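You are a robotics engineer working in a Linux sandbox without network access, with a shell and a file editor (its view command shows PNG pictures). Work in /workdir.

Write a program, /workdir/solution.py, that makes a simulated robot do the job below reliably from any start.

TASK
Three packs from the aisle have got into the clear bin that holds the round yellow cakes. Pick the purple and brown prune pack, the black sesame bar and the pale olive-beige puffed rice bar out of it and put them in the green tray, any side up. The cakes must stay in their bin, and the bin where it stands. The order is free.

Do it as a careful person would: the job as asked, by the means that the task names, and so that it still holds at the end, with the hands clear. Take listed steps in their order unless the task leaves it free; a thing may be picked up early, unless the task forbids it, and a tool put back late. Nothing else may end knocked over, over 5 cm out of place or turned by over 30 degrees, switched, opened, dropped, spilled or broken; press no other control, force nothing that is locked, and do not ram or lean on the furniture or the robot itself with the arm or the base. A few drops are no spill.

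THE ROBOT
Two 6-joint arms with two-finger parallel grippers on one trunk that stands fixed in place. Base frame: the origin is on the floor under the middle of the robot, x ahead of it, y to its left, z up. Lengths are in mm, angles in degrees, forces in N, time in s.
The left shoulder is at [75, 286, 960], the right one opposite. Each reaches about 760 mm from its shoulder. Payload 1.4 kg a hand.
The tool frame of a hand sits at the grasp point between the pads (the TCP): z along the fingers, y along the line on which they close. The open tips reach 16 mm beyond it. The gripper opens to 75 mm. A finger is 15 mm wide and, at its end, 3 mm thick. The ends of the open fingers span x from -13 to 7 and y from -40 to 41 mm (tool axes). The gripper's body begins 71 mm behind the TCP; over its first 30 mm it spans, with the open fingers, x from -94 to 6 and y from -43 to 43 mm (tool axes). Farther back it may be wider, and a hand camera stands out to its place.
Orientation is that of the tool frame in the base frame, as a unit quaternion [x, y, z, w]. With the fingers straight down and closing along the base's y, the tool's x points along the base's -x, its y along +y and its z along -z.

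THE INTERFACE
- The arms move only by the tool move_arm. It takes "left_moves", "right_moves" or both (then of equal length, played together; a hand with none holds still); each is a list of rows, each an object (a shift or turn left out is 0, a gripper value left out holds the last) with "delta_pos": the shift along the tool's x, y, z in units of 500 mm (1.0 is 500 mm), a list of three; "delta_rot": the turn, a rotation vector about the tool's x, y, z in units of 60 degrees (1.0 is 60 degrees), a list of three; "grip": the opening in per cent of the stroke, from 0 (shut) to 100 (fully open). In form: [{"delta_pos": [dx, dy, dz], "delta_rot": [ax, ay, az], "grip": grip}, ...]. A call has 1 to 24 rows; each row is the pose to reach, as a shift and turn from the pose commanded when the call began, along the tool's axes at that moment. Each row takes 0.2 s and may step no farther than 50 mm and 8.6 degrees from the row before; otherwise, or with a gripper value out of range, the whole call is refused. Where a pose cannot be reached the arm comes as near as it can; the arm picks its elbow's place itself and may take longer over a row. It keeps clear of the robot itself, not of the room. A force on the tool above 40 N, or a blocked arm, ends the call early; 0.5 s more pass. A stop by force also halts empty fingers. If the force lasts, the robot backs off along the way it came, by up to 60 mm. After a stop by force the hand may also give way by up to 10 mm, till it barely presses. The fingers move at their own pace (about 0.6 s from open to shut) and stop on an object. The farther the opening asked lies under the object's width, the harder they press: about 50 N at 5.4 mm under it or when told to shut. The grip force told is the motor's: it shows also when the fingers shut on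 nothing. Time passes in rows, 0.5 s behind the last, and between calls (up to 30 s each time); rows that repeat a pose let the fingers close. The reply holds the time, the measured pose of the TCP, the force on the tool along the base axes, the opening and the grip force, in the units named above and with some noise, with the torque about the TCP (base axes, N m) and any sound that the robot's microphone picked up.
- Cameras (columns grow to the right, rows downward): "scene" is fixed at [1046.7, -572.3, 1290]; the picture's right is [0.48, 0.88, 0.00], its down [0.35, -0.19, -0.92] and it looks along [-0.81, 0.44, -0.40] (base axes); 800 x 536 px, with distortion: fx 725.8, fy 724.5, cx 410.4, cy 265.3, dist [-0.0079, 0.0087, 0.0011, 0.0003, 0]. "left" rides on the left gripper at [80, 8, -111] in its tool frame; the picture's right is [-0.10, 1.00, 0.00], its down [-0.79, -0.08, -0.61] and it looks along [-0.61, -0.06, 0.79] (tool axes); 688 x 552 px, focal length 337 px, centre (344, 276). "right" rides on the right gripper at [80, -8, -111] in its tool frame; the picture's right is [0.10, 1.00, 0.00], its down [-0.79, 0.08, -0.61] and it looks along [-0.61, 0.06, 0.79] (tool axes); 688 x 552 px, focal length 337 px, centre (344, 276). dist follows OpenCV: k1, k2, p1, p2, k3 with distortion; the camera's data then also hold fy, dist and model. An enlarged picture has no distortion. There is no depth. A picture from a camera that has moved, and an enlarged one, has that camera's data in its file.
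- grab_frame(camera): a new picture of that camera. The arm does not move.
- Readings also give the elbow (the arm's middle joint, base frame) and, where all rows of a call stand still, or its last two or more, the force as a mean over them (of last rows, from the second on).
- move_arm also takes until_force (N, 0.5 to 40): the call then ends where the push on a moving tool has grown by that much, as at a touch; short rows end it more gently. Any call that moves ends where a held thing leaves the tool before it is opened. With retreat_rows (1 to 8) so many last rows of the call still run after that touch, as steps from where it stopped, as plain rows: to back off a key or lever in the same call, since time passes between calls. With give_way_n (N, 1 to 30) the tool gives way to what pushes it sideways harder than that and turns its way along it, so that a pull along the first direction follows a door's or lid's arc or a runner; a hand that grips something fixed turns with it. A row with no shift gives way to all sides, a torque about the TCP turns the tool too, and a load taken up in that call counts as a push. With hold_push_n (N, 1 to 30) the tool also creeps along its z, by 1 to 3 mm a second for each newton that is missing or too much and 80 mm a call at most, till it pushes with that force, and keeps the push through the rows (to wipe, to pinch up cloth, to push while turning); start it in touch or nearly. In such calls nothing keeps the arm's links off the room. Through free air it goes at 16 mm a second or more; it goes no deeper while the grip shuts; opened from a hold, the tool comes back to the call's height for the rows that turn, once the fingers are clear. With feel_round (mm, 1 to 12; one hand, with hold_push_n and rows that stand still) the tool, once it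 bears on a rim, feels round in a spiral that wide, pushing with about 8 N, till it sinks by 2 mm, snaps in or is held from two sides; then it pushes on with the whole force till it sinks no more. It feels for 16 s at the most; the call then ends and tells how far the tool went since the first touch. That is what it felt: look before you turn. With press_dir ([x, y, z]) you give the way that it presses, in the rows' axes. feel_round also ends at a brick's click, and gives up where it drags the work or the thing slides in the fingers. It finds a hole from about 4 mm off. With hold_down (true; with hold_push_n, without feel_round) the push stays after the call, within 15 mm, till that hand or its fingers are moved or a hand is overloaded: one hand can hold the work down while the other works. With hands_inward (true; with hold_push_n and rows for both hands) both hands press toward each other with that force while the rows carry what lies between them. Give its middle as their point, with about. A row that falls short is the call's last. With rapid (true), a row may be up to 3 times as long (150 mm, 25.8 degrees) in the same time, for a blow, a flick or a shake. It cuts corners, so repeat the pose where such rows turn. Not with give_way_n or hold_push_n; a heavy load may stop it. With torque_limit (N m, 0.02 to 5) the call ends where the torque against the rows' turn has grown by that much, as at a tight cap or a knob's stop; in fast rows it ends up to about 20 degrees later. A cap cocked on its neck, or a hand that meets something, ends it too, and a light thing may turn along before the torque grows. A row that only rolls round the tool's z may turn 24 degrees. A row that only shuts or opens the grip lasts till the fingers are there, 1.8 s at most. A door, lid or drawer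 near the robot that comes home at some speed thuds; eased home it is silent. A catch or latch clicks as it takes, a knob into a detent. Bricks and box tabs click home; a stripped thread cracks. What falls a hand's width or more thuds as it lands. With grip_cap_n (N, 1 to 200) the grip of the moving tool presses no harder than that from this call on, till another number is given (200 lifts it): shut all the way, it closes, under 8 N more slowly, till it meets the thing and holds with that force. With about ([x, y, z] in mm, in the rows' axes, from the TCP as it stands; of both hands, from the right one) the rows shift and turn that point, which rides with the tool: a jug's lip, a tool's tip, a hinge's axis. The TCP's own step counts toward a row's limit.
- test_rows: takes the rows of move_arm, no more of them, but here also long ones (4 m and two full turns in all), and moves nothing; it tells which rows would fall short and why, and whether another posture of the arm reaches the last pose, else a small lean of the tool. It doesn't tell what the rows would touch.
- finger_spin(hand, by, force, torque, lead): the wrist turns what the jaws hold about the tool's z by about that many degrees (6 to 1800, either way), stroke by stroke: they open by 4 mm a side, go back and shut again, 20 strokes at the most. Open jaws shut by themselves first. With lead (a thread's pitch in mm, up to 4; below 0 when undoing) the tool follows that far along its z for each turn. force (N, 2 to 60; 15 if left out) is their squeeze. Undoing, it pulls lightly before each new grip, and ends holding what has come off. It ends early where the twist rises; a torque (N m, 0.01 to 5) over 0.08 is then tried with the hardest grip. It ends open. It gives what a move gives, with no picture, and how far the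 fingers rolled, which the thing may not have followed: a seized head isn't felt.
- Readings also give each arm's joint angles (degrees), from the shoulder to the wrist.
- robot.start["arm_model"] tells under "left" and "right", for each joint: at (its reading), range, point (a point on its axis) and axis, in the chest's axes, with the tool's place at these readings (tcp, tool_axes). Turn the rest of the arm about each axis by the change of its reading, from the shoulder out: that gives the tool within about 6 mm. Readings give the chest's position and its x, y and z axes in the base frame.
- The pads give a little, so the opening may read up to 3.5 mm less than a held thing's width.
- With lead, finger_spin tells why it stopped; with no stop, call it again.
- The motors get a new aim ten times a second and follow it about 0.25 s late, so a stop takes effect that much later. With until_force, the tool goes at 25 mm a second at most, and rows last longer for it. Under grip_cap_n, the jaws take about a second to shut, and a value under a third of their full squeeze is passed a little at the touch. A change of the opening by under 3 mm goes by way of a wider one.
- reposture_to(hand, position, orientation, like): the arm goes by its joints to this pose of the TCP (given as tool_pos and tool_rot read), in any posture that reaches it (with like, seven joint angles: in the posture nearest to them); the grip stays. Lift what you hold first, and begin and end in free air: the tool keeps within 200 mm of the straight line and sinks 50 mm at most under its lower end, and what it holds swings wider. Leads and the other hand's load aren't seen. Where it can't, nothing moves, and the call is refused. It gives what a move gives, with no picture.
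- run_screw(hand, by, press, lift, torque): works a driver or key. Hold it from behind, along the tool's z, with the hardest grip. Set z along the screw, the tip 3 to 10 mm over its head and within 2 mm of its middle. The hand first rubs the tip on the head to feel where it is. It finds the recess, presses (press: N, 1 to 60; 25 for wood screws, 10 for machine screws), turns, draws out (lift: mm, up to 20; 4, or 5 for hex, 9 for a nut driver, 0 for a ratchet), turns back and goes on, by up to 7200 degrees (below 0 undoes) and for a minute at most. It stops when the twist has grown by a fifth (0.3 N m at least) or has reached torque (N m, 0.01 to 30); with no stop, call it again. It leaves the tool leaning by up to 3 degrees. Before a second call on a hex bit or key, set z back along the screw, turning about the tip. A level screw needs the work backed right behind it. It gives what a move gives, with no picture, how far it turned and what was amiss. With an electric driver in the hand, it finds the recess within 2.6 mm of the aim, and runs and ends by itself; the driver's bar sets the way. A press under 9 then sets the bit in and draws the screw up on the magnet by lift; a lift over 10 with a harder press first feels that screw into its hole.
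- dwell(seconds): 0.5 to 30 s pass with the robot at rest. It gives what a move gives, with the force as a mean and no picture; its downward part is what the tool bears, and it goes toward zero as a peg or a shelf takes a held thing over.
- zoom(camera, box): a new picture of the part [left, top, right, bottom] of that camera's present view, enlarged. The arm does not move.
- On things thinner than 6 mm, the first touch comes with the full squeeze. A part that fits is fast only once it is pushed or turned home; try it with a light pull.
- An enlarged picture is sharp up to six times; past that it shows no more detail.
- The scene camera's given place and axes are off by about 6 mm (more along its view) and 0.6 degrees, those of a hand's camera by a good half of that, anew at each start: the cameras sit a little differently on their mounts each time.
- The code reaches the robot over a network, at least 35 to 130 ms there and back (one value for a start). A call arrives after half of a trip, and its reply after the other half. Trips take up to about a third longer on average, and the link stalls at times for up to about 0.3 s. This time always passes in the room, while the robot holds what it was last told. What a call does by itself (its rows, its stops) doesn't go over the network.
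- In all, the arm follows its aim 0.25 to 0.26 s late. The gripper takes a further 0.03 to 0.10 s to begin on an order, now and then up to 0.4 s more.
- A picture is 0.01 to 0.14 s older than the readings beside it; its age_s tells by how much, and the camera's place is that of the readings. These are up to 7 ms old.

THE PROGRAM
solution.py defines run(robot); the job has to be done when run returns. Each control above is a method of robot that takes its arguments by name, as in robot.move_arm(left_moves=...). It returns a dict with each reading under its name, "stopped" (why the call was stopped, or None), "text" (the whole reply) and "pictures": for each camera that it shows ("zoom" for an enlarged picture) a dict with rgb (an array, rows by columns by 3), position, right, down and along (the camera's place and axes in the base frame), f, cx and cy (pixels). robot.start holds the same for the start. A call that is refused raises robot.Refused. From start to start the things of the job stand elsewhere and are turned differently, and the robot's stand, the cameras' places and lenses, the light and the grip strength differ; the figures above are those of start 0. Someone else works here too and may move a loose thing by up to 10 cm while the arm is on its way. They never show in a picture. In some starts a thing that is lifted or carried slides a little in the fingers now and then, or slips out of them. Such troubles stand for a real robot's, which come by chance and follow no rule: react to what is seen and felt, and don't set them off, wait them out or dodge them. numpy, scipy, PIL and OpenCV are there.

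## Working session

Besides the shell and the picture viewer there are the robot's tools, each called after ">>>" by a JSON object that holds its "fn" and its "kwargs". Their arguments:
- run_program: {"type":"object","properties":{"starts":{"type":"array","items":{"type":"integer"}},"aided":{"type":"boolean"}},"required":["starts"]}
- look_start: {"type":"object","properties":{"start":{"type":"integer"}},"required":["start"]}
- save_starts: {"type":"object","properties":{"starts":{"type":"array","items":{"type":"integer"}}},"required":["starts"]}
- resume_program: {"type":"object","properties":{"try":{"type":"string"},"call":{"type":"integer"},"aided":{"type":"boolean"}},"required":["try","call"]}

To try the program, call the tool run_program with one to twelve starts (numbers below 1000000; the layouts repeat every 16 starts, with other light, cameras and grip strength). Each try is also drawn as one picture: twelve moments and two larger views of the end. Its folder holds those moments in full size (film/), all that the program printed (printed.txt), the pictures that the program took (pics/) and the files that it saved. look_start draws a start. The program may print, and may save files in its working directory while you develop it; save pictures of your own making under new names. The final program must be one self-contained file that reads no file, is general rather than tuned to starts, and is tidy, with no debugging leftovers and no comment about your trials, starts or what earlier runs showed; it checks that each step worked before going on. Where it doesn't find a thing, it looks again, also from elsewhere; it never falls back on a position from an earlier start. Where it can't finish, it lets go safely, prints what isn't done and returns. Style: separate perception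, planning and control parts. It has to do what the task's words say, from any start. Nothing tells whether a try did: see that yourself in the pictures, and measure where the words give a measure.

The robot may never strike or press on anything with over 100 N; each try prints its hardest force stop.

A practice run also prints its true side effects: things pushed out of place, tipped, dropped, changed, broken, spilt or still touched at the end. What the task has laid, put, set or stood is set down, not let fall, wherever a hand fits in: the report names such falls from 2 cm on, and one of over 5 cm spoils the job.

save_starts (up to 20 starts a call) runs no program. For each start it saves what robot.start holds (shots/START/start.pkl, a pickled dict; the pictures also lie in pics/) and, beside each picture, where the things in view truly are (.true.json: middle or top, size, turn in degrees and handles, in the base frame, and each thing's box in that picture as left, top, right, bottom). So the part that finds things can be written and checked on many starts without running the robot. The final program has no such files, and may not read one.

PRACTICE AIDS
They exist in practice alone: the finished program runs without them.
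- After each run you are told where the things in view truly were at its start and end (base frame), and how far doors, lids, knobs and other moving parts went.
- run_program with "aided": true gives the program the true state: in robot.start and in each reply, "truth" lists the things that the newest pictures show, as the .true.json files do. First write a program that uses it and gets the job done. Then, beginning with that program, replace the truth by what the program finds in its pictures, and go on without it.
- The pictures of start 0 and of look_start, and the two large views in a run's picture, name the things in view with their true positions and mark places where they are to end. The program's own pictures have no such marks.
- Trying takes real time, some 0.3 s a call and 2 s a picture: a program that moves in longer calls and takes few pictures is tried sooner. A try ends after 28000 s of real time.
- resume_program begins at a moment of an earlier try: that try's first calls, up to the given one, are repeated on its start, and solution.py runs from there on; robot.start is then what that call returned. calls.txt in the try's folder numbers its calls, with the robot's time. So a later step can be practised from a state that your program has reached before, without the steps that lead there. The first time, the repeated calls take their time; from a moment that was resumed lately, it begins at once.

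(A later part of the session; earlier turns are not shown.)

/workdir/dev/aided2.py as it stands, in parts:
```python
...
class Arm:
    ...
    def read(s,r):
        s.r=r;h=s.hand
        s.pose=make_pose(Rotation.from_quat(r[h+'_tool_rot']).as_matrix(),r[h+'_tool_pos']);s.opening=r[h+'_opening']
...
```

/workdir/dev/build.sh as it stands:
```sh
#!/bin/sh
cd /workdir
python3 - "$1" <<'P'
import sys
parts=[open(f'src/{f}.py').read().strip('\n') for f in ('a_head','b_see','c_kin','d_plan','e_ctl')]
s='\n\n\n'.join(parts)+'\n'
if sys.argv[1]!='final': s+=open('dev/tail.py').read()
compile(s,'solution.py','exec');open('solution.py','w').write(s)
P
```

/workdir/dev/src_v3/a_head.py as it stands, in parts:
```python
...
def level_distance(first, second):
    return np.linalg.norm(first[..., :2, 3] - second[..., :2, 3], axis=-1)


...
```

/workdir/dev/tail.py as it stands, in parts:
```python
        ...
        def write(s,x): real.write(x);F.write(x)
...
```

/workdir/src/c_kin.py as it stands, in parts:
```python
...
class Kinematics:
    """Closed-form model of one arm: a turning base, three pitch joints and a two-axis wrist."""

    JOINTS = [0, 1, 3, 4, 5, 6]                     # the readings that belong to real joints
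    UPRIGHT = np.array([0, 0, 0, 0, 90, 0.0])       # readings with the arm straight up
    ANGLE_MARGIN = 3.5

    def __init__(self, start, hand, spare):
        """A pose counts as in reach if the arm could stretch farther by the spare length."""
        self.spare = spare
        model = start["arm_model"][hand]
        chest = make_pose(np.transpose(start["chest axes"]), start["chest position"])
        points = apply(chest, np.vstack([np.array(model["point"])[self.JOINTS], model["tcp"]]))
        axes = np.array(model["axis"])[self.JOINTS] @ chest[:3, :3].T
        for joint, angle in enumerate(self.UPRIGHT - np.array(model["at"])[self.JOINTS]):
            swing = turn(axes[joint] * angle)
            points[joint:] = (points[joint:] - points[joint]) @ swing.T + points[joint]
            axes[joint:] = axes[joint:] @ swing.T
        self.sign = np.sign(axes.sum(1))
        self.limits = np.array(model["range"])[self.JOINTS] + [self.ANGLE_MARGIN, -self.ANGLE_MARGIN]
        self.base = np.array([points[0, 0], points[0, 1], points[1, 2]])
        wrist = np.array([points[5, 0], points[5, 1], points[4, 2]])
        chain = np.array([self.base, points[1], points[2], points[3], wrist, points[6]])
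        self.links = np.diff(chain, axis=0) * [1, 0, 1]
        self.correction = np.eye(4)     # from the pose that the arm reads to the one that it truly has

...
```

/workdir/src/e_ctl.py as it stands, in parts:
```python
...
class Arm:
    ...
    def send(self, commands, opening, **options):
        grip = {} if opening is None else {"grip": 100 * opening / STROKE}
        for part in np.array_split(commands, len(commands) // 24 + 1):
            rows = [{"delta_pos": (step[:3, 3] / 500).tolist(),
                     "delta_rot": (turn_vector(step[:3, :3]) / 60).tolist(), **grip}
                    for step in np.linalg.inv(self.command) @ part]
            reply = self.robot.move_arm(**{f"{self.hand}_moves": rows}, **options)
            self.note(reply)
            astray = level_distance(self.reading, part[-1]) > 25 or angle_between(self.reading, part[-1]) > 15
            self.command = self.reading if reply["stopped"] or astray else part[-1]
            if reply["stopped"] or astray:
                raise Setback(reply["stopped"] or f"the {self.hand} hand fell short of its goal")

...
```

```bash
cd /workdir && cat src/b_see.py
```

```text
# ======================================================================================
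# Perception
# ======================================================================================

PALE, GREY, BLACK, PURPLE, BROWN, RUST, ORANGE, OLIVE, GREEN, OTHER, HIDDEN = range(11)

# Ranges of hue, saturation and brightness, all reckoned against the colour of the counter.
PALETTE = {GREY: ((-180, 180), (0, 0.17), (0, 9)),
           PALE: ((-180, 180), (0, 0.17), (0.72, 9)),
           BLACK: ((-180, 180), (0, 0.22), (0, 0.53)),
           PURPLE: ((30, 85), (0.15, 9), (0, 1.05)),
           BROWN: ((-58, 20), (0.11, 0.46), (0, 0.9)),
           RUST: ((-48, -10), (0.46, 9), (0, 9)),
           ORANGE: ((-78, -48), (0.42, 9), (0.62, 9)),
           OLIVE: ((-122, -68), (0.12, 0.5), (0.3, 1.02)),
           GREEN: ((-170, -135), (0.2, 9), (0, 1.0))}
KEY_COLOURS = {RICE: [OLIVE], SESAME: [BLACK], PRUNE: [PURPLE, BROWN], CAKE: [ORANGE]}
TILT_ERROR, HEIGHT_ERROR = 4.0, 14.0      # how far a hand usually is from its readings
BIN_MIDDLE = make_pose(np.eye(3), [0, 0, COUNTER_Z + SIZE[BIN][2] / 2 - FLOOR_Z])      # from its floor


def grown(mask, size):
    return cv2.dilate(np.uint8(mask), cv2.getStructuringElement(cv2.MORPH_ELLIPSE, (size, size))) > 0


class View:
    """A picture from a hand camera, with every pixel named by its colour."""

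    def __init__(self, picture, tool, seat, screens):
        """The screens are clouds of points, in the tool frame, around whatever hides a part of it."""
        self.tool, self.camera = tool, tool @ seat
        self.focus, self.centre = picture["f"], np.array([picture["cx"], picture["cy"]])
        self.rgb = cv2.GaussianBlur(np.float32(picture["rgb"]), (0, 0), 1.2) + 4
        hidden = np.zeros(self.rgb.shape[:2], np.uint8)
        for points in screens:
            cv2.fillConvexPoly(hidden, cv2.convexHull(np.int32(self.pixels(apply(tool, points)))), 1)
        hidden = grown(hidden, 15)
        hidden[[0, -1]] = hidden[:, [0, -1]] = True
        self.unscreened = self.name_colours(hidden)
        self.colours = np.where(hidden, HIDDEN, self.unscreened)

    def name_colours(self, hidden):
        """The grey gripper tells the colour cast, and the counter the brightness."""
        height, width = hidden.shape
        gripper = self.rgb[-height // 7:, width * 2 // 5:width * 3 // 5].mean((0, 1))
        balanced = self.rgb / np.float32(gripper / gripper[1] * [1.03, 1, 0.93])
        shown = balanced[~hidden][::7]
        neutral = shown[shown.max(1) < 1.13 * shown.min(1)].max(1)
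        red, green, blue = cv2.split(balanced)
        chroma = np.log(red / green) + 1j * np.log(blue / green)
        brightness = np.maximum.reduce([red, green, blue]) / max(np.percentile(np.r_[neutral, 0], 80), 130)
        measures = np.angle(chroma, deg=True), np.abs(chroma), brightness
        colours = np.full(hidden.shape, OTHER, np.uint8)
        for colour, ranges in PALETTE.items():
            fits = [(low <= measure) & (measure <= high) for measure, (low, high) in zip(measures, ranges)]
            colours[np.all(fits, 0)] = colour
        return colours

    def move(self, motion):
        self.tool, self.camera = motion @ self.tool, motion @ self.camera

    def pixels(self, points):
        seen = (points - self.camera[:3, 3]) @ self.camera[:3, :3]
        return self.centre + self.focus * seen[..., :2] / np.maximum(seen[..., 2:], 1)

    def rays(self, pixels):
        return np.c_[(pixels - self.centre) / self.focus, np.ones(len(pixels))] @ self.camera[:3, :3].T

    def places(self, pixels, height):
        """Where the rays of the pixels come down to a height."""
        rays = self.rays(pixels)
        return self.camera[:3, 3] + rays * (height - self.camera[2, 3]) / np.minimum(rays[:, 2:], -0.01)

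    def meet(self, rays, poses, height):
        """Where rays from the camera meet a level in the frame of each pose, given in that frame."""
        rays, eye = rays @ poses[:, :3, :3], (self.camera[:3, 3] - poses[:, None, :3, 3]) @ poses[:, :3, :3]
        return eye[..., :2] + rays[..., :2] * (height - eye[..., 2:]) / np.minimum(rays[..., 2:], -0.01)

    def slant(self, points):
        """How far from straight down the points are seen."""
        away = points - self.camera[:3, 3]
        return np.degrees(np.arctan2(np.linalg.norm(away[..., :2], axis=-1), -away[..., 2]))

    @staticmethod
    def sample(image, pixels):
        column, row = np.moveaxis(np.rint(pixels).astype(int), -1, 0)
        return image[row.clip(0, image.shape[0] - 1), column.clip(0, image.shape[1] - 1)]

    def colours_at(self, points):
        return self.sample(self.colours, self.pixels(points))

    def places_of(self, colours, height, spacing, blur=7):
        """A lattice of the places at a height that lie on or beside a patch of the colours."""
        patch = cv2.blur(np.float32(np.isin(self.colours, colours)), (blur, blur))[::3, ::3] > 0.6
        places = self.places(np.argwhere(patch)[:, ::-1] * 3, height)
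        cells = np.unique(np.rint(places[self.slant(places) < 58, :2] / spacing), axis=0)
        return np.unique((cells[:, None] + grid([-1, 0, 1], [-1, 0, 1])).reshape(-1, 2), axis=0) * spacing


class HandCamera:
    """Turns pictures into views, and learns from the fingertips how it sits on its mount."""

    def __init__(self, picture, tool):
        self.mount = np.linalg.inv(tool) @ self.given_pose(picture)
        self.offsets = []

    @staticmethod
    def given_pose(picture):
        axes = Rotation.from_matrix(np.transpose([picture["right"], picture["down"], picture["along"]]))
        return make_pose(axes.as_matrix(), picture["position"])

    def tool_reading(self, picture):
        return self.given_pose(picture) @ np.linalg.inv(self.mount)

    def view(self, picture, tool, opening, load=None):
        """The load is a cloud of points around what the hand holds, in the tool frame."""
        screens = [finger_points(opening, -1), finger_points(opening, 1), palm_points(opening)]
        screens += [] if load is None else [load]
        view = View(picture, tool, self.seat(), screens)
        if load is None and opening > 60:
            self.sight_fingertips(view, opening)
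            view.camera = tool @ self.seat()
        return view

    def seat(self):
        return shifted(self.mount, np.median(self.offsets, axis=0) if self.offsets else 0)

    def sight_fingertips(self, view, opening):
        tips = grid([6], [-opening / 2 - 1.6, opening / 2 + 1.6], [TIP])
        pixels = [self.apex(view, *pixel) for pixel in np.rint(view.pixels(apply(view.tool, tips))).astype(int)]
        if None in pixels:
            return
        rays = view.rays(np.array(pixels)) @ view.tool[:3, :3]
        across = np.vstack([np.cross(np.eye(3), ray) for ray in rays])
        wanted = np.cross(rays, tips - self.mount[:3, 3]).ravel()
        offset = np.linalg.lstsq(across, wanted, rcond=None)[0]
        if np.linalg.norm(across @ offset - wanted) < 1 and np.linalg.norm(offset) < 15:
            self.offsets.append(offset)

    @staticmethod
    def apex(view, column, row, reach=26):
        """The pixel at the point of the finger near this one, if the point stands out clearly."""
        dark = view.unscreened[row - reach:row + 2 * reach, column - reach:column + reach] == BLACK
        _, patches = cv2.connectedComponents(np.uint8(dark))
        finger = dark & (patches == np.bincount(patches[-1][dark[-1]], minlength=1).argmax())
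        widths = finger.sum(1)
        top = np.argmax(widths >= 2)
        if not (0 < top < 2 * reach and 4 <= widths[top + 3] <= 11 and 10 <= widths[top + 14] <= 22):
            return None
        return column - reach + np.flatnonzero(finger[top + 2]).mean(), row - reach + top - 0.5


def refine(rate, poses, spread, rounds, keep, brood):
    """The best pose and its rating, bred from the given poses by ever smaller random changes.

    The spread gives the first changes: three shifts and three turns, along a pose's own axes.
    """
    chance, ratings = np.random.default_rng(0), rate(poses)
    for shrink in np.geomspace(1, 0.15, rounds):
        best = np.argsort(-ratings)[:keep]
        changes = chance.normal(size=(brood, 6)) * chance.choice([0.2, 1], (brood, 6)) * spread * shrink
        young = poses[np.resize(best, brood)] @ make_pose(turn(changes[:, 3:]), changes[:, :3])
        poses, ratings = np.concatenate([poses[best], young]), np.r_[ratings[best], rate(young)]
    return poses[ratings.argmax()], ratings.max()


def clusters(poses, ratings, count, radius):
    """Groups of the best rated poses, each around another place."""
    groups = []
    while len(poses) and len(groups) < count:
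        near = np.linalg.norm(poses[:, :2, 3] - poses[ratings.argmax(), :2, 3], axis=1) < radius
        groups.append(poses[near][np.argsort(-ratings[near])[:20]])
        poses, ratings = poses[~near], ratings[~near]
    return groups


class Stencil:
    """Points on and around a pack, each with what every colour there says for or against it."""

    def __init__(self, kind, spacing):
        half = np.array(SIZE[kind][:2]) / 2
        steps = (np.arange(spacing / 2, size + 12, spacing) for size in half)
        self.points = grid(*(np.r_[-step, step] for step in steps), [0])
        x, y = self.points[:, :2].T
        self.body = (np.abs(x) < half[0]) & (np.abs(y) < half[1])
        self.votes = np.zeros((len(x), HIDDEN + 1))
        self.votes[self.body, :HIDDEN] = np.where(np.abs(y[self.body, None]) < 14, -0.7, -0.35)
        waist = self.body & (np.abs(y) > 8), {PALE: -0.1, GREEN: -0.1}       # a gripped pack stays narrow
        for zone, votes in [waist, *self.zones(kind, x, y)]:
            for colour, vote in votes.items():
                self.votes[zone, colour] = vote
        central = 1.2 - 0.15 * (x / half[0]) ** 2 - 0.45 * (y / half[1]) ** 2
        self.votes *= np.where(self.body, central, 1)[:, None] / self.body.sum()

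        side, along, out = grid([-1, 1], np.linspace(-40, 40, 7), half[1] + [8, 16]).T
        self.flanks = np.c_[along, side * out, 0 * side]
        self.ground = np.zeros(HIDDEN + 1)
        self.ground[[PALE, GREEN]] = 1
        self.ground[[OLIVE, PURPLE, ORANGE]] = 0.5
        self.ground[[BROWN, GREY, HIDDEN]] = 0.17
        self.ground[KEY_COLOURS[kind]] = 0

    def zones(self, kind, x, y):
        body, around = self.body, ~self.body
        if kind == RICE:
            label = (np.abs(x) < 27) & (np.abs(y) < 17)
            return [(body, {OLIVE: 1, GREY: -0.3}), (label, {PALE: 0.5, GREY: 0.5, OTHER: 0.3}),
                    (around, {OLIVE: -0.7})]
        if kind == SESAME:
            lettering = (np.abs(x) < 42) & (np.abs(y) < 20)
            return [(body, {BLACK: 1, GREY: 0}), (lettering, {GREY: 0.7, PALE: 0.3, OTHER: 0}),
                    (around, {BLACK: -1, OTHER: -0.5})]
        if kind == PRUNE:
            return [(body, {PURPLE: 0.5, BROWN: 0.7, RUST: 0, GREY: -0.1, BLACK: -0.2, OTHER: -0.2}),
                    (body & (x > 12), {PURPLE: 1.6, BROWN: 0.45}),
                    (around, {PURPLE: -1, BROWN: -0.5, OTHER: -0.5})]
        return [(body, dict.fromkeys((PALE, GREY, BROWN, RUST, OTHER), 0)),
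                (np.hypot(x, y) < 29, {ORANGE: 1.8, PALE: -0.5, GREY: -0.5, OTHER: -0.5}),
                (body & (np.abs(x) > 30), {RUST: 1.2, BROWN: 0.8}), (around, {ORANGE: -1, OTHER: -0.5})]

    def rate(self, view, poses):
        colours = view.colours_at(apply(poses, self.points))
        return self.votes[np.arange(len(self.points)), colours].sum(-1)

    def lies_free(self, view, poses):
        """From 0 to 1: how much counter or tray shows on both sides, not the floor or a heap."""
        ground = self.ground[view.colours_at(apply(poses, self.flanks))]
        return ground.reshape(ground.shape[:-1] + (2, -1)).mean(-1).min(-1)

    def shown(self, view, poses):
        return (view.colours_at(apply(poses, self.points[self.body])) != HIDDEN).mean(-1)


stencil = cache(Stencil)


def find_packs(view, kind, possible=None, last=None):
    """Whatever looks like a lying pack of that kind, the best first.

    possible tells of poses whether the pack could lie there; last is where it lay before.
    """
    rough, fine = stencil(kind, 10), stencil(kind, 2.5)
    height = FLOOR_Z + SIZE[kind][2] / 2
    seeds = [] if last is None else [last.pose[None]]
    poses = flat_poses(view.places_of(KEY_COLOURS[kind], height, 12), height,
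                       np.arange(0, 360 if kind == PRUNE else 180, 20))
    poses = poses[possible(poses)] if possible and len(poses) else poses
    if len(poses):
        ratings = rough.rate(view, poses)
        seeds += clusters(poses[ratings > 0.1], ratings[ratings > 0.1], 8 if kind == CAKE else 3, 50)

    found = []
    for seed in seeds:
        pose, rating = refine(lambda trials: fine.rate(view, trials), seed, (6, 6, 0, 0, 0, 9), 8, 4, 32)
        if view.slant(pose[:3, 3]) < (58 if last else 52):
            found.append(Thing(kind, pose, rating, fine.shown(view, pose)))
    return sorted(found, key=lambda thing: -thing.score)


def plainly_shown(view, thing):
    """Whether a pack or a cake could not be overlooked where it last lay."""
    return stencil(thing.kind, 10).shown(view, thing.pose) > 0.75 and view.slant(thing.pose[:3, 3]) < 48


def in_fingers(view, kind):
    """Whether a pack of that kind shows just ahead of the fingertips."""
    points = apply(view.tool, grid(range(14, 39, 3), range(-14, 15, 2), [4]))
    return np.isin(view.sample(view.unscreened, view.pixels(points)), KEY_COLOURS[kind]).mean() > 0.2


def find_cakes(view):
    cakes = []
    for cake in find_packs(view, CAKE):
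        if cake.shown > 0.55 and cake.score > 0.42 * cake.shown and not any(other.holds(cake) for other in cakes):
            cakes.append(cake)
    return cakes


def unlikeliness(poses, kind, last=None):
    """Squared deviations of poses of the bin or the tray from standing level where it last stood."""
    tilt = np.degrees(np.linalg.norm(poses[:, 2, :2], axis=1))
    total = (tilt / TILT_ERROR) ** 2 + ((poses[:, 2, 3] - COUNTER_Z - SIZE[kind][2] / 2) / HEIGHT_ERROR) ** 2
    if last is not None:
        twist = (yaw_of(poses) - yaw_of(last.pose) + 180) % 360 - 180
        change = (level_distance(poses, last.pose) / 20) ** 2 + (twist / 5) ** 2
        total += 3 * np.log1p(change / 3)
    return total


def skewed(view, poses, pivot, count):
    """Poses tilted and raised at random in such a way that the pivot keeps its place in the picture."""
    errors = np.random.default_rng(0).normal(size=(count, 6)) * [TILT_ERROR, TILT_ERROR, 2, 3, 3, HEIGHT_ERROR]
    swing, toward_eye = turn(errors[:, :3]), view.camera[:3, 3] - pivot
    shift = errors[:, 3:] * [1, 1, 0] + errors[:, 5:] * toward_eye / toward_eye[2]
    return make_pose(swing, pivot + shift - swing @ pivot) @ poses[np.arange(count) % len(poses)]


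def best_of(poses, rate, count):
    ratings = np.concatenate([rate(part) for part in np.array_split(poses, len(poses) // 2000 + 1)])
    return poses[np.argsort(-ratings)[:count]]


def tray_outline(view):
    """Rays along the outside of the tray's green, and which of them graze its true edge."""
    green = view.colours == GREEN
    solid = ~grown(~green, 17)
    _, patches = cv2.connectedComponents(np.uint8(grown(~grown(~green, 5), 5)))
    sizes = np.bincount(patches[solid], minlength=1)
    if sizes.max() < 300:
        return None
    green = np.isin(patches, np.flatnonzero(sizes > sizes.max() / 30))
    hull = cv2.fillConvexPoly(np.uint8(green), cv2.convexHull(cv2.findNonZero(np.uint8(green))), 1)
    outline = np.argwhere(green & grown(~green, 3) & grown(hull == 0, 7))[:, ::-1]
    outline = outline[np.random.default_rng(0).permutation(len(outline))[:200]]
    return view.rays(outline), ~view.sample(grown(view.colours == HIDDEN, 9), outline)


def find_tray(view, last):
    """The tray as it appears from the view's camera pose, with its tilt and height, or None."""
    height, half = COUNTER_Z + SIZE[TRAY][2] / 2, np.array(SIZE[TRAY]) / 2
    outline, places = tray_outline(view), view.places_of([GREEN], height, 16, blur=15)
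    if outline is None or outline[1].sum() < 40 or not len(places):
        return None
    rays, true_edge = outline

    def misfits(poses, count=None):
        outside = np.min([box_distance(np.abs(view.meet(rays[:count], poses, level)) - half[:2] + inset + TRAY_CORNER)
                          for level, inset in ((half[2], 0), (-half[2], TRAY_TAPER))], 0) - TRAY_CORNER
        return np.where(true_edge[:count], np.abs(outside), np.maximum(outside, 0))

    def rate(poses, scale=1.5, count=None):
        inside = view.colours_at(apply(poses, grid([-90, 0, 90], [-80, 0, 80], [0])))
        return (-40 * np.log1p((misfits(poses, count) / scale) ** 2).mean(-1)
                - 2 * (inside == PALE).sum(-1) - unlikeliness(poses, TRAY, last))

    seeds = best_of(flat_poses(places, height, np.arange(-90, 90, 9) + (yaw_of(last.pose) if last else 0)),
                    lambda poses: rate(poses, 8, 50), 12)
    seeds = skewed(view, np.array([*seeds, *([last.pose] if last else [])]), np.r_[np.median(places, 0), height], 3000)
    seeds = best_of(seeds, lambda poses: rate(poses, 4, 80), 200)
    lengthwise = np.abs(seeds[:, :3, 0] @ seeds[0, :3, 0]) > 0.7
    pose, _ = max((refine(rate, seeds[group], (5, 5, 7, 2.5, 2.5, 2), 16, 10, 100)
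                   for group in (lengthwise, ~lengthwise) if group.any()), key=lambda result: result[1])
    rim = grid(np.linspace(-1, 1, 9), np.linspace(-1, 1, 9), [1])
    rim = apply(pose, rim[np.abs(rim[:, :2]).max(1) == 1] * half)
    return Thing(TRAY, pose, (misfits(pose[None])[0, true_edge] < 2.5).mean(),
                 (view.colours_at(rim) != HIDDEN).mean())


class BinEdges:
    """The faint marks of the clear bin: its rims are dark lines, and its walls dim the counter."""

    def __init__(self, view, spacing, reach):
        self.view, self.reach = view, reach
        self.light = cv2.GaussianBlur(np.log(view.rgb[..., 0]), (0, 0), reach / 6)
        self.darkest = cv2.erode(self.light, np.ones((reach - 4, reach - 4)))
        self.plain = ~grown(~np.isin(view.colours, (PALE, GREY, BLACK, GREEN)), 9)
        x, y = np.array(SIZE[BIN][:2]) / 2 - WALL / 2
        top, front, inner_x, inner_y = RIM_Z - FLOOR_Z, FRONT_RIM_Z - FLOOR_Z, x - WALL / 2, y - WALL / 2
        lines = [((x, -y, top), (x, y, top))]
        for side in (-1, 1):
            lines += [((35 - x, side * y, top), (x, side * y, top)),
                      ((-x, side * y, 1), (-x, side * y, front)),
                      ((side * inner_x, -y, 0), (side * inner_x, y, 0)),
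                      ((-x, side * inner_y, 0), (x, side * inner_y, 0))]
        chains = [np.linspace(a, b, int(np.linalg.norm(np.subtract(a, b)) / spacing) + 1) for a, b in lines]
        self.points = np.vstack([(chain[:-1] + chain[1:]) / 2 for chain in chains])
        self.ahead = np.vstack([chain[1:] for chain in chains])

    def agreement(self, floors):
        """How well the picture bears out a bin with the middle of its floor at each pose."""
        view = self.view
        here, ahead, above = (view.pixels(apply(floors, points))
                              for points in (self.points, self.ahead, self.points + [0, 0, 5]))
        across = (ahead - here)[..., ::-1] * [1, -1]
        toward_wall = np.sign((across * (above - here)).sum(-1))
        across *= (self.reach * toward_wall / (np.linalg.norm(across, axis=-1) + 1e-9))[..., None]
        bare, dimmed = view.sample(self.light, here - across), view.sample(self.light, here + across)
        step = view.sample(self.light, here - across / 2) - view.sample(self.light, here + across / 2)
        line = np.maximum(np.minimum(bare, dimmed) - view.sample(self.darkest, here) - 0.012, 0)
        contrast = np.where(self.points[:, 2] == 0, step, line) / 0.05
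        return (2 * contrast / (1 + contrast ** 2) * view.sample(self.plain, here)).mean(-1)

    def shown(self, floor):
        return self.view.sample(self.plain, self.view.pixels(apply(floor, self.points))).mean()


def fit_bin(view, floors, support, seeds, tries):
    """The bin as it appears from the view's camera pose, sought around level poses of its floor.

    support rates poses of the floor by the bin's contents, at a spacing of the points compared.
    So many of the best poses seed so many tries with a tilt and a height; with no tries it stays level.
    """
    rough, fine = BinEdges(view, 18, 8), BinEdges(view, 8, 5)

    def rate(trials, edges=rough, spacing=10):
        return edges.agreement(trials) + support(trials, spacing) - 0.005 * unlikeliness(trials @ BIN_MIDDLE, BIN)

    floors = best_of(best_of(floors, lambda trials: support(trials, 10), 5000), rate, seeds)
    for count in (tries, 3000, 3000) if tries else ():
        trials = skewed(view, floors[:seeds], floors[:seeds, :3, 3].mean(0), count)
        floors = best_of(np.concatenate([floors, trials]), rate, tries // 15)
    spread = (4, 4, 5, 2, 2, 1.2) if tries else (4, 4, 0, 0, 0, 1.2)
    floor, _ = refine(lambda trials: rate(trials, fine, 5), floors, spread, 12, 20, 240 if tries else 60)
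    return Thing(BIN, floor @ BIN_MIDDLE, fine.agreement(floor) / max(fine.shown(floor), 0.1), fine.shown(floor))


def find_bin(view):
    """The clear bin around the cakes and the packs that lie beside them, or None."""
    cakes = find_cakes(view)
    if not cakes:
        return None

    def near(kind, poses):
        return (cakes[0].outside_by(poses[:, :3, 3]) < 230) & (stencil(kind, 10).lies_free(view, poses) > 0.17)

    packs = [pack for kind in PACKS for pack in find_packs(view, kind, partial(near, kind))[:1]]
    contents = cakes + [pack for pack in packs if pack.score > 0.35 and pack.shown > 0.7]
    rays = np.vstack([thing.corners() for thing in contents]) - view.camera[:3, 3]

    def support(floors, _):
        places = view.meet(rays, floors, 12).reshape(len(floors), len(contents), 4, 2)
        return -0.003 * (np.abs(places) - np.array(SIZE[BIN][:2]) / 2).max((2, 3)).clip(0, 25).sum(1)

    steps = np.arange(-130, 131, 10)
    floors = flat_poses(cakes[0].xy + grid(steps, steps), FLOOR_Z, np.arange(-90, 91, 4))
    seen = fit_bin(view, floors, support, 300, 40000)
    return seen if seen.score > 0.5 and seen.shown > 0.4 else None


def find_bin_again(view, layout, level):
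    """The bin near its known place, with its contents as they lay before, or None."""
    last, reach = layout.holders[BIN], 60 if level else 108
    floor = last.pose @ np.linalg.inv(BIN_MIDDLE)
    contents = [(thing.kind, np.linalg.inv(floor) @ thing.pose) for thing in layout.loose()
                if last.holds(thing) and view.slant(thing.pose[:3, 3]) < (55 if level else 66)]

    def likeness(floors, spacing):
        return sum(stencil(kind, spacing).rate(view, floors @ place).clip(0) for kind, place in contents)

    def support(floors, spacing):
        strayed = level_distance(floors, floor) / reach, yaw_of(np.linalg.inv(floor) @ floors) / 14
        return 0.003 * spacing ** 2 * likeness(floors, spacing) - 0.06 * np.hypot(*strayed) ** 2

    steps = np.linspace(-reach, reach, 25)
    floors = flat_poses(last.xy + grid(steps, steps), FLOOR_Z, yaw_of(floor) + np.arange(-9, 10, 3))
    seen = fit_bin(view, floors, support, 30, 0 if level else 6000)
    found = seen.pose @ np.linalg.inv(BIN_MIDDLE)
    shown = sum(stencil(kind, 10).shown(view, found @ place) for kind, place in contents)
    borne_out = likeness(found, 5) > 0.1 + 0.2 * shown or seen.shown > 0.3 and shown < 1
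    return seen if seen.score > 0.45 and borne_out else None


def levelled(thing):
    """The bin or the tray stood upright on the counter where it was seen."""
    foot = apply(thing.pose, thing.half[None] * [0, 0, -1])[0]
    return replace(thing, pose=flat_poses(foot[:2], COUNTER_Z + thing.half[2], yaw_of(thing.pose))[0])


class Tracker:
    """Keeps the layout up to date from one view to the next.

    A hand is not quite where it reads, and by how much changes with the arm's posture.  So each
    view is first moved till the bin or the tray in it stands where it is known to stand.
    """

    def __init__(self):
        self.layout = Layout()

    def sight_holder(self, view, reading, holder):
        """Line up a view, made at a reading of the tool's pose, with a holder; tell if that was seen."""
        return self.sight_tray(view, reading) if holder == TRAY else self.sight_bin(view, reading)

    def anchor(self, view, reading, seen):
        """Line the view up with a seen holder.  If that takes too large a shift, the holder was moved."""
        last = self.layout.holders.get(seen.kind)
        motion = (last or levelled(seen)).pose @ np.linalg.inv(seen.pose)
        tool = motion @ view.tool
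        twist = turn_vector(tool[:3, :3] @ reading[:3, :3].T)[2]
        if last is None or level_distance(tool, reading) > 52 or abs(twist) > 12:
            swing = about("z", -twist)
            motion = make_pose(swing, (reading[:3, 3] - swing @ tool[:3, 3]) * [1, 1, 0]) @ motion
            self.move_holder(replace(seen, pose=motion @ seen.pose))
        view.move(motion)

    def move_holder(self, holder):
        last = self.layout.holders.get(holder.kind, holder)
        for thing in filter(last.holds, self.layout.loose()):
            thing.pose = holder.pose @ np.linalg.inv(last.pose) @ thing.pose
        self.layout.holders[holder.kind] = holder

    def sight_tray(self, view, reading):
        layout, last = self.layout, self.layout.holders.get(TRAY)
        seen = find_tray(view, last)
        if seen is None or seen.score < 0.85 or seen.shown < (0.2 if last else 0.5):
            return False
        self.anchor(view, reading, seen)
        if last is None:
            places = view.places_of([OTHER], COUNTER_Z, 15, blur=21)
            places = np.c_[places, np.full(len(places), COUNTER_Z)]
            layout.goods = places[np.abs(layout.holders[TRAY].outside_by(places) - 125) < 125]
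        if BIN in layout.holders and seen.shown > 0.4 and view.camera[2, 3] > RIM_Z + 130:
            self.move_holder(find_bin_again(view, layout, level=True) or layout.holders[BIN])
        return True

    def sight_bin(self, view, reading):
        seen = find_bin_again(view, self.layout, level=False) if BIN in self.layout.holders else find_bin(view)
        if seen:
            self.anchor(view, reading, seen)
        return seen is not None

    def sight_contents(self, view, kinds, holder):
        """Bring the things of those kinds up to date from a view that is lined up with the holder."""
        for kind in kinds:
            if kind != CAKE:
                self.sight_pack(view, kind, holder)
            elif holder.kind == BIN:
                hidden = [old for old in self.layout.cakes if not plainly_shown(view, old)]
                self.layout.cakes = hidden + [cake for cake in find_cakes(view)
                                              if holder.holds(cake) and not any(old.holds(cake) for old in hidden)]

    def sight_pack(self, view, kind, holder):
        """Find a pack in the viewed holder or, if it is missing, on the open counter."""
        layout, last, rough = self.layout, self.layout.packs.get(kind), stencil(kind, 10)
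        if last and any(other.holds(last) for other in layout.holders.values() if other is not holder):
            return
        if last and not plainly_shown(view, last):
            return

        def inside(poses):
            return holder.outside_by(poses[..., :3, 3]) < (0 if holder.kind == TRAY else -15)

        def on_counter(poses):
            return self.between_holders(poses[..., :3, 3]) & (rough.lies_free(view, poses) > 0.55)

        def credit(pack):
            if last and level_distance(pack.pose, last.pose) < 30 and abs(pack.pose[:, 0] @ last.pose[:, 0]) > 0.9:
                return pack.score + 0.12
            if inside(pack.pose):
                return pack.score * (1 if holder.kind == TRAY else min(0.5 + rough.lies_free(view, pack.pose) / 0.6, 1))
            return 0.6 * pack.score * (pack.shown > 0.85 and on_counter(pack.pose))

        for possible in (inside, on_counter):
            pack = max(find_packs(view, kind, possible, last), key=credit, default=None)
            if pack and credit(pack) > 0.22:
                layout.packs[kind] = pack
                return
        layout.packs.pop(kind, None)

    def between_holders(self, places):
        """Whether places lie on the stretch of counter that the bin and the tray take up."""
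        corners = np.vstack([holder.corners()[:, :2] for holder in self.layout.holders.values()])
        faces = ConvexHull(corners).equations
        return (places[..., :2] @ faces[:, :2].T + faces[:, 2]).max(-1) < 80
```

```bash
cd /workdir && cat dev/tail.py dev/lags.py dev/plansim.py dev/brief.py; ls runs | tail -30
```

```text
# ---- development logging ----
import pickle,sys,traceback,time
_run=run
def _thing(o):
    k={'egg cake pack':CAKE,'returns tray':TRAY,'egg yolk cake bin':BIN}.get(o['name'],o['name'])
    if 'corners' in o:
        c=np.array(o['corners']);u=c[1]-c[0]+c[2]-c[3];v=c[2]-c[1]+c[3]-c[0];u=max(u,v,key=np.linalg.norm);o=dict(o,yaw=np.degrees(np.arctan2(u[1],u[0])))
    if k in SIZE: return Thing(k,make_pose(about('z',o.get('yaw',-90)+(90 if k==BIN else 0)),np.array(o['centre'])+([1.5,0,0] if k==BIN else 0)))
def run(robot):
    import copy
    real=sys.stdout;F=open('out.txt','w',1)
    class Tee:
        def write(s,x): real.write(x);F.write(x)
        def flush(s): pass
    sys.stdout=Tee()
    def P(*a): print(*a,file=F)
    np.set_printoptions(precision=0,suppress=True,linewidth=200,formatter={'float':lambda x:f'{x:.0f}'})
    LOG=[];S={'t':0,'n':0}
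    import os,re
    m=re.search(r'start(\d+)',os.getcwd());key=round(robot.start['left_tool_pos'][0]*10)
    cases=globals().get('CASES',[{}]);case=cases[(int(m.group(1)) if m else key)%len(cases)]
    if case: print('CASE',case,bool(m))
    S['drops']=list(case.get('drops',[]));S['tray']=dict(case.get('tray',{}));S['putback']=dict(case.get('putback',{}))
    ji=Job.__init__
    def ji2(job,r): ji(job,r);S['job']=job
    Job.__init__=ji2
    pl=Job.place
    def pl2(job,arm,move):
        if S['putback'].get(arm.grasp.kind,0)>0:
            S['putback'][arm.grasp.kind]-=1;arm.cruise(vantage(move.spot.tool));raise Setback('INJECTED failure to place')
        d=S['tray'].pop(arm.grasp.kind,None)
        if d is not None:
            t=job.layout.holders[TRAY];job.tracker.move_holder(replace(t,pose=shifted(t.pose,[*d,0])));print('INJECTED tray belief',d)
        return pl(job,arm,move)
    Job.place=pl2
    class R:
        start=robot.start;Refused=robot.Refused
        def move_arm(s,**k):
            f=sys._getframe(1);arm=f.f_locals['self'];names=[]
            while f: names.append(f.f_code.co_name);f=f.f_back
            for d in list(S['drops']):
                kind,phase,share=d
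                if arm.grasp and arm.grasp.kind==kind and (phase=='lift' and 'withdraw' in names and 'pick' in names or phase=='carry' and 'cruise' in names and 'withdraw' not in names):
                    key=arm.hand+'_moves';rows=k[key]
                    ys=np.array([(arm.command@np.r_[np.array(r['delta_pos'])*500,1])[:3] for r in rows])
                    hit=np.flatnonzero(ys[:,2]>share if phase=='lift' else ys[:,1]>S['job'].layout.holders[BIN].xy[1]+share)
                    if not len(hit): continue
                    S['drops'].remove(d)
                    robot.move_arm(**{key:rows[:hit[0]+1]});robot.move_arm(**{key:[{'grip':100}]*5});r=robot.move_arm(**{key:[{'grip':0}]*2});S['n']+=3
                    print('INJECTED drop',d,r[arm.hand+'_tool_pos'])
                    return dict(r,stopped='the held thing left the tool')
            r=robot.move_arm(**k);S['t']=r['t'];S['r']=r;S['n']+=1
            extra=[l for l in r['text'].split('\n') if l and not l.startswith(('left','right','chest','t:'))]
            if extra:P('      !!',extra)
            return r
        def dwell(s,**k):
            r=robot.dwell(**k);S['t']=r['t'];S['n']+=1;return r
        def grab_frame(s,camera):
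            r=robot.grab_frame(camera=camera);S['g']=r;S['n']+=1;return r
    def wrap(cls,name,after):
        f=getattr(cls,name)
        def g(self,*a,**k):
            try: return f(self,*a,**k)
            finally: after(self,*a,**k)
        setattr(cls,name,g)
    def moved(name):
        def after(s,*a,**k):
            P(f"  #{S['n']} {S['t']:.0f}s {s.hand[0]} {name}",s.pose[:3,3],'lag',(s.pose-s.aim)[:3,3],f'{angle_between(s.pose,s.aim):.1f}deg op {s.opening}',*(['goal',(s.pose-a[0])[:3,3],f'{angle_between(s.pose,a[0]):.1f}deg','read z',s.reading[2,3]] if name=='touch_down' else []))
        return after
    for n in('cruise','steer','touch_down','pinch','release','withdraw','lift_off'): wrap(Arm,n,moved(n))
    look=Job.look
    sh=Tracker.sight_holder
    def sh2(*a):
        S['sighted']=sh(*a);return S['sighted']
    Tracker.sight_holder=sh2
    EXTRA=[];av=Arm.view
    def av2(arm):
        v=av(arm)
        if sys._getframe(1).f_code.co_name!='look':
            p=dict(S['g']['pictures'][arm.hand]);cv2.imwrite(f"x{S['n']:03d}.jpg",p['rgb'][...,::-1])
        if arm.grasp: P('     in_fingers',in_fingers(v,arm.grasp.kind),arm.opening)
        return v
    Arm.view=av2
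    def look2(job,arm,holders,*a):
        holder=holders[0];S['sighted']=None
        before=copy.deepcopy(job.tracker);corr=arm.kinematics.correction.copy();cam=copy.deepcopy(arm.camera);t0=time.process_time()
        res=look(job,arm,holders,*a)
        L=job.layout;g=S['g'];p=dict(g['pictures'][arm.hand]);p['rgb']=cv2.imencode('.png',p['rgb'])[1]
        c=arm.kinematics.correction
        pack=lambda t:(t.kind,t.pose.copy(),t.score,t.shown)
        lay=lambda L:dict(things=[pack(t) for t in [*L.holders.values(),*L.loose()]],goods=L.goods.copy())
        LOG.append(dict(tag=f"#{S['n']}",cam=arm.hand,pic=p,truth=g.get('truth'),holder=holder,opening=arm.opening,corr=corr,corr2=c.copy(),seat=arm.camera.seat(),offsets=list(cam.offsets),pose=arm.pose,reading=arm.reading,
                        grasp=arm.grasp and (arm.grasp.kind,arm.grasp.tool,arm.grasp.grip),before=lay(before.layout),after=lay(L)))
        T=[t for t in map(_thing,g.get('truth') or []) if t]
        out=[]
        for t in [*L.holders.values(),*L.loose()]:
            m=min((u for u in T if u.kind==t.kind),key=lambda u:np.linalg.norm(u.xy-t.xy),default=None)
            out.append(f"{t.kind[:3]}{t.xy}{yaw_of(t.pose):.0f} s{t.score:.2f}/{t.shown:.1f}"+(f" E{t.xy-m.xy}{(yaw_of(t.pose)-yaw_of(m.pose)+90)%180-90:.0f}" if m else ''))
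        P(f"LOOK {len(LOG)-1} #{S['n']} cpu{time.process_time()-t0:.1f} {holder} {'' if S['sighted'] else 'UNSIGHTED '}corr{c[:3,3]}{turn_vector(c[:3,:3])} |",' | '.join(out))
        return res
    Job.look=look2
    co=Job.carry_out
    def co2(job,m):
        if len(job.handled)>=globals().get('STOP_AFTER',99): raise KeyError('stop')
        P(f"MOVE {m.hand} {m.grasp.kind} grasp {m.grasp.cost:.0f} op {m.grasp.opening} spot {m.spot.cost:.0f}",m.spot.pack[:2,3],len(m.later));return co(job,m)
    Job.carry_out=co2
    sl=Job.slide
    def sl2(job,arm,n):
        P(f"MOVE nudge {n.hand} {n.kind} {n.cost:.0f}",n.shift);return sl(job,arm,n)
    Job.slide=sl2
    ap=Job.approach
    def ap2(job,arm,plan,renew):
        def r2(p):
            p=renew(p);P(f"     plan",p.tool[:3,3],f'head {yaw_of(p.tool):.0f} lean {np.degrees(np.arcsin(p.tool[2,0])):.0f} roll {np.degrees(np.arcsin(p.tool[2,1])):.0f} cost {p.cost:.0f} drift {drift(arm.pose,p.tool):.0f}');return p
        return ap(job,arm,plan,r2)
    Job.approach=ap2
    try: _run(R())
    except Exception: print(traceback.format_exc())
    finally:
        print(f"t={S['t']:.0f} calls={S['n']} looks={len(LOG)}")
        pickle.dump((LOG,{k:v for k,v in robot.start.items() if k!='pictures'}),open('log.pkl','wb'));sys.stdout=real
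__name__='x';exec(open('dev/show.py').read())
import re
np.set_printoptions(formatter={'float':lambda x:f'{x:.0f}'})
for d in sys.argv[1:]:
    LOG,st=load(d);K={h:Kinematics(st,h,7) for h in('left','right')};last={}
    print(d,K['left'].base,K['right'].base,K['left'].limits[3],K['right'].limits[3])
    for l in open(glob.glob(f'runs/*{d}')[0]+'/out.txt'):
        m=re.search(r's (\w) (\w+) \[.*?\] lag \[(.*?)\] (\S+)deg',l)
        if m:last[m.group(1)]=m
        if l.startswith('LOOK'):
            n=int(l.split()[1]);e=LOG[n];m=last[e['cam'][0]]
            if float(m.group(4))>2.6 and n<45:print('  ',n,e['cam'][0],m.group(2),e['reading'][:3,3],'lag',m.group(3),m.group(4),'joints',K[e['cam']].joints(e['reading'])[0])
exec(open('dev/common.py').read())
import json
from multiprocessing import Pool
def truth_layout(s):
    os=[]
    for f in glob.glob(f'shots/{s}/**/*.true.json',recursive=True):
        j=json.load(open(f));os+=j if isinstance(j,list) else j.get('things',j)
    L=Layout();T={t.kind:t for t in map(thing,os) if t}
    if BIN not in T or TRAY not in T: return None
    L.holders={BIN:T[BIN],TRAY:T[TRAY]};b=T[BIN].xy-[1.5,0]
    mk=lambda k,d,y:Thing(k,flat_poses(b+d,FLOOR_Z+SIZE[k][2]/2,y)[0])
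    L.packs={PRUNE:mk(PRUNE,(16,-50),-90),SESAME:mk(SESAME,(20,54),-90),RICE:mk(RICE,(-84,45),-90)};L.cakes=[mk(CAKE,(-89,-60),0),mk(CAKE,(111,30),90)]
    return L
def work(s):
    L=truth_layout(s)
    if not L: return f'{s} none'
    if len(sys.argv)>2: L.holders[TRAY].pose[:2,3]+=eval(sys.argv[2])
    st=pickle.load(open(f'shots/{s}/start.pkl','rb'));t0=time.time();from collections import defaultdict
    M=[{h:Kinematics(st,h,sp) for h in('left','right')} for sp in(int(sys.argv[1]),7)];out=[];tray=L.holders[TRAY]
    for _ in range(9):
        w=[p.kind for p in sorted(L.packs.values(),key=lambda p:level_distance(p.pose,tray.pose)) if not tray.holds(p)]
        m=next(filter(None,(plan_move(k,L,w,[x for x in L.packs if x not in w],defaultdict(list)) for k in M)),None)
        if not m:break
        out.append(f'{m.hand[0]}{"" if m.grasp.kind in w else "~"}{m.grasp.kind[:3]} {m.grasp.cost:.0f}/{m.spot.cost:.0f}+{len(m.later)}');L.packs[m.grasp.kind]=Thing(m.grasp.kind,m.spot.pack)
    return f"{s} r{M[0]['right'].distance(tray.xy):.0f} {' | '.join(out)} left {w} t {time.time()-t0:.0f}"
with Pool(2) as P: print('\n'.join(P.map(work,range(16))))
# python3 dev/brief.py run first_look last_look [things]
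import sys,re,glob
L=open(glob.glob(f'/workdir/runs/*{sys.argv[1]}')[-1]+'/out.txt').read().split('\n');a,b=int(sys.argv[2]),int(sys.argv[3]);keep=sys.argv[4].split(',') if len(sys.argv)>4 else ['tra','bin','puf','ses','pru']
n=0;last=''
for l in L:
    if l.startswith('LOOK'):
        n=int(l.split()[1]);p=l.split(' | ');l=' | '.join([re.sub(r' cpu\S+','',p[0])]+[x for x in p[1:] if x[:3] in keep])
    if a<=n<=b and 'withdraw' not in l: print(l)
013_start28
013_start31
014_start0
014_start1
014_start2
014_start3
014_start4
014_start5
014_start6
014_start7
015_start32
015_start33
015_start34
015_start35
015_start36
015_start37
015_start38
015_start39
015_start40
015_start41
015_start42
015_start43
016_start0
016_start1
016_start2
016_start3
016_start4
016_start5
016_start6
016_start7
```

```bash
cd /workdir && export OMP_NUM_THREADS=1 OPENBLAS_NUM_THREADS=1 && python3 dev/lags.py 015_start35 015_start43 016_start3 2>&1 | head -70; python3 dev/plansim.py 22
```

```text
015_start35 [60 300 960] [60 -300 960] [-84 84] [-84 84]
   2 l cruise [434 -44 1007] lag 8 -5 8 2.9 joints [43 46 34 77 80 -47]
   10 l cruise [492 153 1007] lag 10 -3 4 3.1 joints [11 40 45 79 76 28]
   11 l steer [491 164 916] lag 16 -2 -0 4.7 joints [8 52 48 78 70 24]
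   12 l steer [486 153 878] lag 23 -4 -3 6.5 joints [10 57 47 78 72 24]
015_start43 [60 300 960] [60 -300 960] [-84 84] [-84 84]
   37 r steer [523 -113 917] lag 12 9 3 4.2 joints [32 59 35 80 110 -52]
016_start3 [60 300 960] [60 -300 960] [-84 84] [-84 84]
   6 l cruise [490 46 1012] lag 18 -5 11 6.2 joints [19 43 46 80 69 94]
   7 l cruise [489 43 1010] lag 24 -5 2 5.7 joints [19 43 46 80 69 96]
   13 l cruise [489 50 1011] lag 23 -6 11 6.8 joints [20 47 36 77 68 35]
   21 l cruise [485 46 1006] lag 19 -6 5 4.5 joints [19 42 47 80 69 95]
   22 l cruise [484 42 1006] lag 23 -6 -1 4.1 joints [19 43 47 80 68 96]
   23 l cruise [475 43 1003] lag 19 -6 -3 3.0 joints [20 42 50 80 68 97]
   30 l withdraw [455 144 989] lag 18 -4 -5 2.7 joints [19 38 51 81 86 13]
   43 l cruise [479 222 1009] lag 21 -1 6 4.7 joints [8 36 50 81 86 7]
   44 l cruise [452 227 995] lag 22 1 -6 3.1 joints [8 33 57 82 86 7]
0 r571 rpuf 13/12+2 | rses 4/19+1 | rpru 11/14+0 left [] t 9
1 r567 rpuf 13/26+2 | rses 6/24+1 | rpru 6/1+0 left [] t 12
2 r626 rpuf 13/0+0 | l~puf 2/37+2 | rses 4/31+1 | rpru 11/24+0 left [] t 14
3 r615 lpuf 29/40+2 | rses 6/40+1 | rpru 6/22+0 left [] t 10
4 r580 rpuf 13/33+2 | rses 6/13+1 | rpru 6/5+0 left [] t 11
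5 r589 lpuf 29/28+2 | rses 6/28+1 | rpru 6/18+0 left [] t 10
6 r640 rses 6/8+0 | lpuf 40/71+1 | l~ses 7/14+1 | rpru 16/5+0 left [] t 16
7 r611 rses 4/5+0 | l~ses 2/12+2 | rpuf 13/18+1 | rpru 11/6+0 left [] t 15
8 r564 rpuf 13/21+2 | rses 4/19+1 | rpru 11/1+0 left [] t 8
9 r588 rpuf 13/29+2 | rses 4/20+1 | rpru 11/16+0 left [] t 8
10 r590 lpuf 40/46+2 | rses 6/45+1 | rpru 16/2+0 left [] t 9
11 r622 lpuf 31/20+2 | rses 6/33+1 | rpru 6/26+0 left [] t 9
12 r622 rpuf 13/4+0 | l~puf 1/20+2 | rses 4/26+1 | rpru 11/29+0 left [] t 13
13 r637 rses 6/4+0 | l~ses 0/22+2 | rpuf 13/21+1 | rpru 6/5+0 left [] t 14
14 r587 rses 6/0+0 | l~ses 0/8+2 | rpuf 13/10+1 | rpru 6/3+0 left [] t 19
15 r588 lpuf 31/3+2 | rses 6/3+1 | rpru 6/3+0 left [] t 10
```

```bash
cd /workdir && export OMP_NUM_THREADS=1 OPENBLAS_NUM_THREADS=1 && cat dev/common.py | head -20; cp -r src dev/src_v4 && python3 - <<'P'
import re
p='src/c_kin.py';s=open(p).read()
s=s.replace("    ANGLE_MARGIN = 3.5\n","    MARGINS = [3.5, 3.5, 3.5, 7, 3.5, 3.5]          # kept from the ends of each joint's range\n")
s=s.replace("+ [self.ANGLE_MARGIN, -self.ANGLE_MARGIN]","+ np.outer(self.MARGINS, [1, -1])")
open(p,'w').write(s)
p='src/e_ctl.py';s=open(p).read()
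s=s.replace("level_distance(self.reading, part[-1]) > 25","level_distance(self.reading, part[-1]) > 40")
open(p,'w').write(s)
P
sh dev/build.sh; python3 dev/plansim.py 22
```

```text
import sys,time;sys.path.insert(0,'/workdir/dev')
from data import *
from mont import montage
for f in ('a_head','b_see','c_kin','d_plan'): exec(open(f'/workdir/src/{f}.py').read())
np.set_printoptions(precision=2,suppress=True,linewidth=200)
COL=np.array([[230,230,230],[150,150,150],[20,20,20],[200,0,160],[50,80,130],[0,0,220],[0,170,255],[60,190,190],[60,160,0],[255,200,120],[90,40,40]],np.uint8)
def thing(o):
    k={'egg cake pack':CAKE,'returns tray':TRAY,'egg yolk cake bin':BIN}.get(o['name'],o['name'])
    if 'corners' in o:
        c=np.array(o['corners']);u=c[1]-c[0]+c[2]-c[3];v=c[2]-c[1]+c[3]-c[0];u=max(u,v,key=np.linalg.norm);o=dict(o,yaw=np.degrees(np.arctan2(u[1],u[0])))
    if k in SIZE: return Thing(k,make_pose(about('z',o.get('yaw',-90)+(90 if k==BIN else 0)),np.array(o['centre'])+([1.5,0,0] if k==BIN else 0)))
def campose(p):
    u,_,v=np.linalg.svd(np.transpose([p['right'],p['down'],p['along']]));return make_pose(u@v,p['position'])
def toolpose(r,h): return make_pose(Rotation.from_quat(r[h+'_tool_rot']).as_matrix(),r[h+'_tool_pos'])
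def mkview(e,C=None):
    p=pic(e);h=e['cam'];T=toolpose(e['read'],h);o=e['read'][h+'_opening'];C0=campose(p)
    if C is not None:T=C@np.linalg.inv(C0)@T
    return View(p,C0 if C is None else C,[apply(T,x) for x in (finger_points(o,-1),finger_points(o,1),palm_points(o))])
def draw(im,v,t,col,z=0):
    P=apply(t.pose,np.array([[-1,-1,z],[1,-1,z],[1,1,z],[-1,1,z]])*t.half)
0 r571 rpuf 13/12+2 | rses 4/19+1 | rpru 11/14+0 left [] t 9
1 r567 rpuf 13/26+2 | rses 6/24+1 | rpru 6/1+0 left [] t 11
2 r626 rpuf 13/0+0 | l~puf 2/37+2 | rses 4/31+1 | rpru 11/24+0 left [] t 13
3 r615 lpuf 29/40+2 | rses 6/40+1 | rpru 6/22+0 left [] t 9
4 r580 rpuf 13/33+2 | rses 6/13+1 | rpru 6/5+0 left [] t 11
5 r589 lpuf 29/28+2 | rses 6/28+1 | rpru 6/18+0 left [] t 10
6 r640 rses 6/8+0 | lpuf 40/71+1 | l~ses 7/14+1 | rpru 16/5+0 left [] t 16
7 r611 rses 4/5+0 | l~ses 2/12+2 | rpuf 13/18+1 | rpru 11/6+0 left [] t 15
8 r564 rpuf 13/21+2 | rses 4/19+1 | rpru 11/1+0 left [] t 9
9 r588 rpuf 13/29+2 | rses 4/20+1 | rpru 11/16+0 left [] t 8
10 r590 lpuf 40/46+2 | rses 6/45+1 | rpru 16/2+0 left [] t 9
11 r622 lpuf 31/20+2 | rses 6/33+1 | rpru 6/26+0 left [] t 9
12 r622 rpuf 13/4+0 | l~puf 1/20+2 | rses 4/26+1 | rpru 11/29+0 left [] t 13
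13 r637 rses 6/4+0 | l~ses 0/22+2 | rpuf 13/21+1 | rpru 6/5+0 left [] t 15
14 r587 rses 6/0+0 | l~ses 1/8+2 | rpuf 13/10+1 | rpru 6/3+0 left [] t 20
15 r588 lpuf 31/3+2 | rses 6/3+1 | rpru 6/3+0 left [] t 10
```

```bash
cd /workdir && diff -r src dev/src_v4; grep -n "MARGIN\|astray =" solution.py; tail -3 solution.py; ls runs | tail -3
```

```text
diff -r src/c_kin.py dev/src_v4/c_kin.py
10c10
<     MARGINS = [3.5, 3.5, 3.5, 7, 3.5, 3.5]          # kept from the ends of each joint's range
---
>     ANGLE_MARGIN = 3.5
24c24
<         self.limits = np.array(model["range"])[self.JOINTS] + np.outer(self.MARGINS, [1, -1])
---
>         self.limits = np.array(model["range"])[self.JOINTS] + [self.ANGLE_MARGIN, -self.ANGLE_MARGIN]
diff -r src/e_ctl.py dev/src_v4/e_ctl.py
60c60
<             astray = level_distance(self.reading, part[-1]) > 40 or angle_between(self.reading, part[-1]) > 15
---
>             astray = level_distance(self.reading, part[-1]) > 25 or angle_between(self.reading, part[-1]) > 15
753:    MARGINS = [3.5, 3.5, 3.5, 7, 3.5, 3.5]          # kept from the ends of each joint's range
767:        self.limits = np.array(model["range"])[self.JOINTS] + np.outer(self.MARGINS, [1, -1])
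1252:            astray = level_distance(self.reading, part[-1]) > 40 or angle_between(self.reading, part[-1]) > 15
    finally:
        print(f"t={S['t']:.0f} calls={S['n']} looks={len(LOG)}")
        pickle.dump((LOG,{k:v for k,v in robot.start.items() if k!='pictures'}),open('log.pkl','wb'));sys.stdout=real
016_start5
016_start6
016_start7
```

```bash
cd /workdir && sh dev/build.sh final && python3 - <<'P'
import ast,re,collections
s=open('solution.py').read();t=ast.parse(s)
names=collections.Counter()
for n in ast.walk(t):
    if isinstance(n,ast.Name) and isinstance(n.ctx,ast.Load): names[n.id]+=1
    if isinstance(n,ast.Attribute) and isinstance(n.ctx,ast.Load): names[n.attr]+=1
for n in ast.walk(t):
    if isinstance(n,(ast.FunctionDef,ast.ClassDef)) and not names[n.name] and not n.name.startswith('__'): print('unused def',n.name)
    if isinstance(n,ast.Name) and isinstance(n.ctx,ast.Store) and not names[n.id]: print('unused name',n.id,n.lineno)
    if isinstance(n,ast.Attribute) and isinstance(n.ctx,ast.Store) and not names[n.attr]: print('unused attr',n.attr,n.lineno)
    if isinstance(n,(ast.Import,ast.ImportFrom)):
        for a in n.names:
            if not names[a.asname or a.name]: print('unused import',a.name)
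    if isinstance(n,ast.FunctionDef):
        loads={m.id for m in ast.walk(n) if isinstance(m,ast.Name) and isinstance(m.ctx,ast.Load)}
        for a in n.args.args:
            if a.arg not in loads and a.arg not in('self','_'): print('unused arg',n.name,a.arg)
        for m in ast.walk(n):
            if isinstance(m,ast.Name) and isinstance(m.ctx,ast.Store) and m.id not in loads and m.id!='_': print('unused local',n.name,m.id)
print(max(map(len,s.split('\n'))),len(s.split('\n')),re.findall(r'open\(|pickle|imread|imwrite|truth',s))
P
sh dev/build.sh
```

```text
unused local place kind
unused name _ 495
unused name _ 529
unused name _ 591
unused name _ 1322
unused name _ 1358
unused name _ 1467
unused name _ 332
unused name _ 1154
120 1586 []
```

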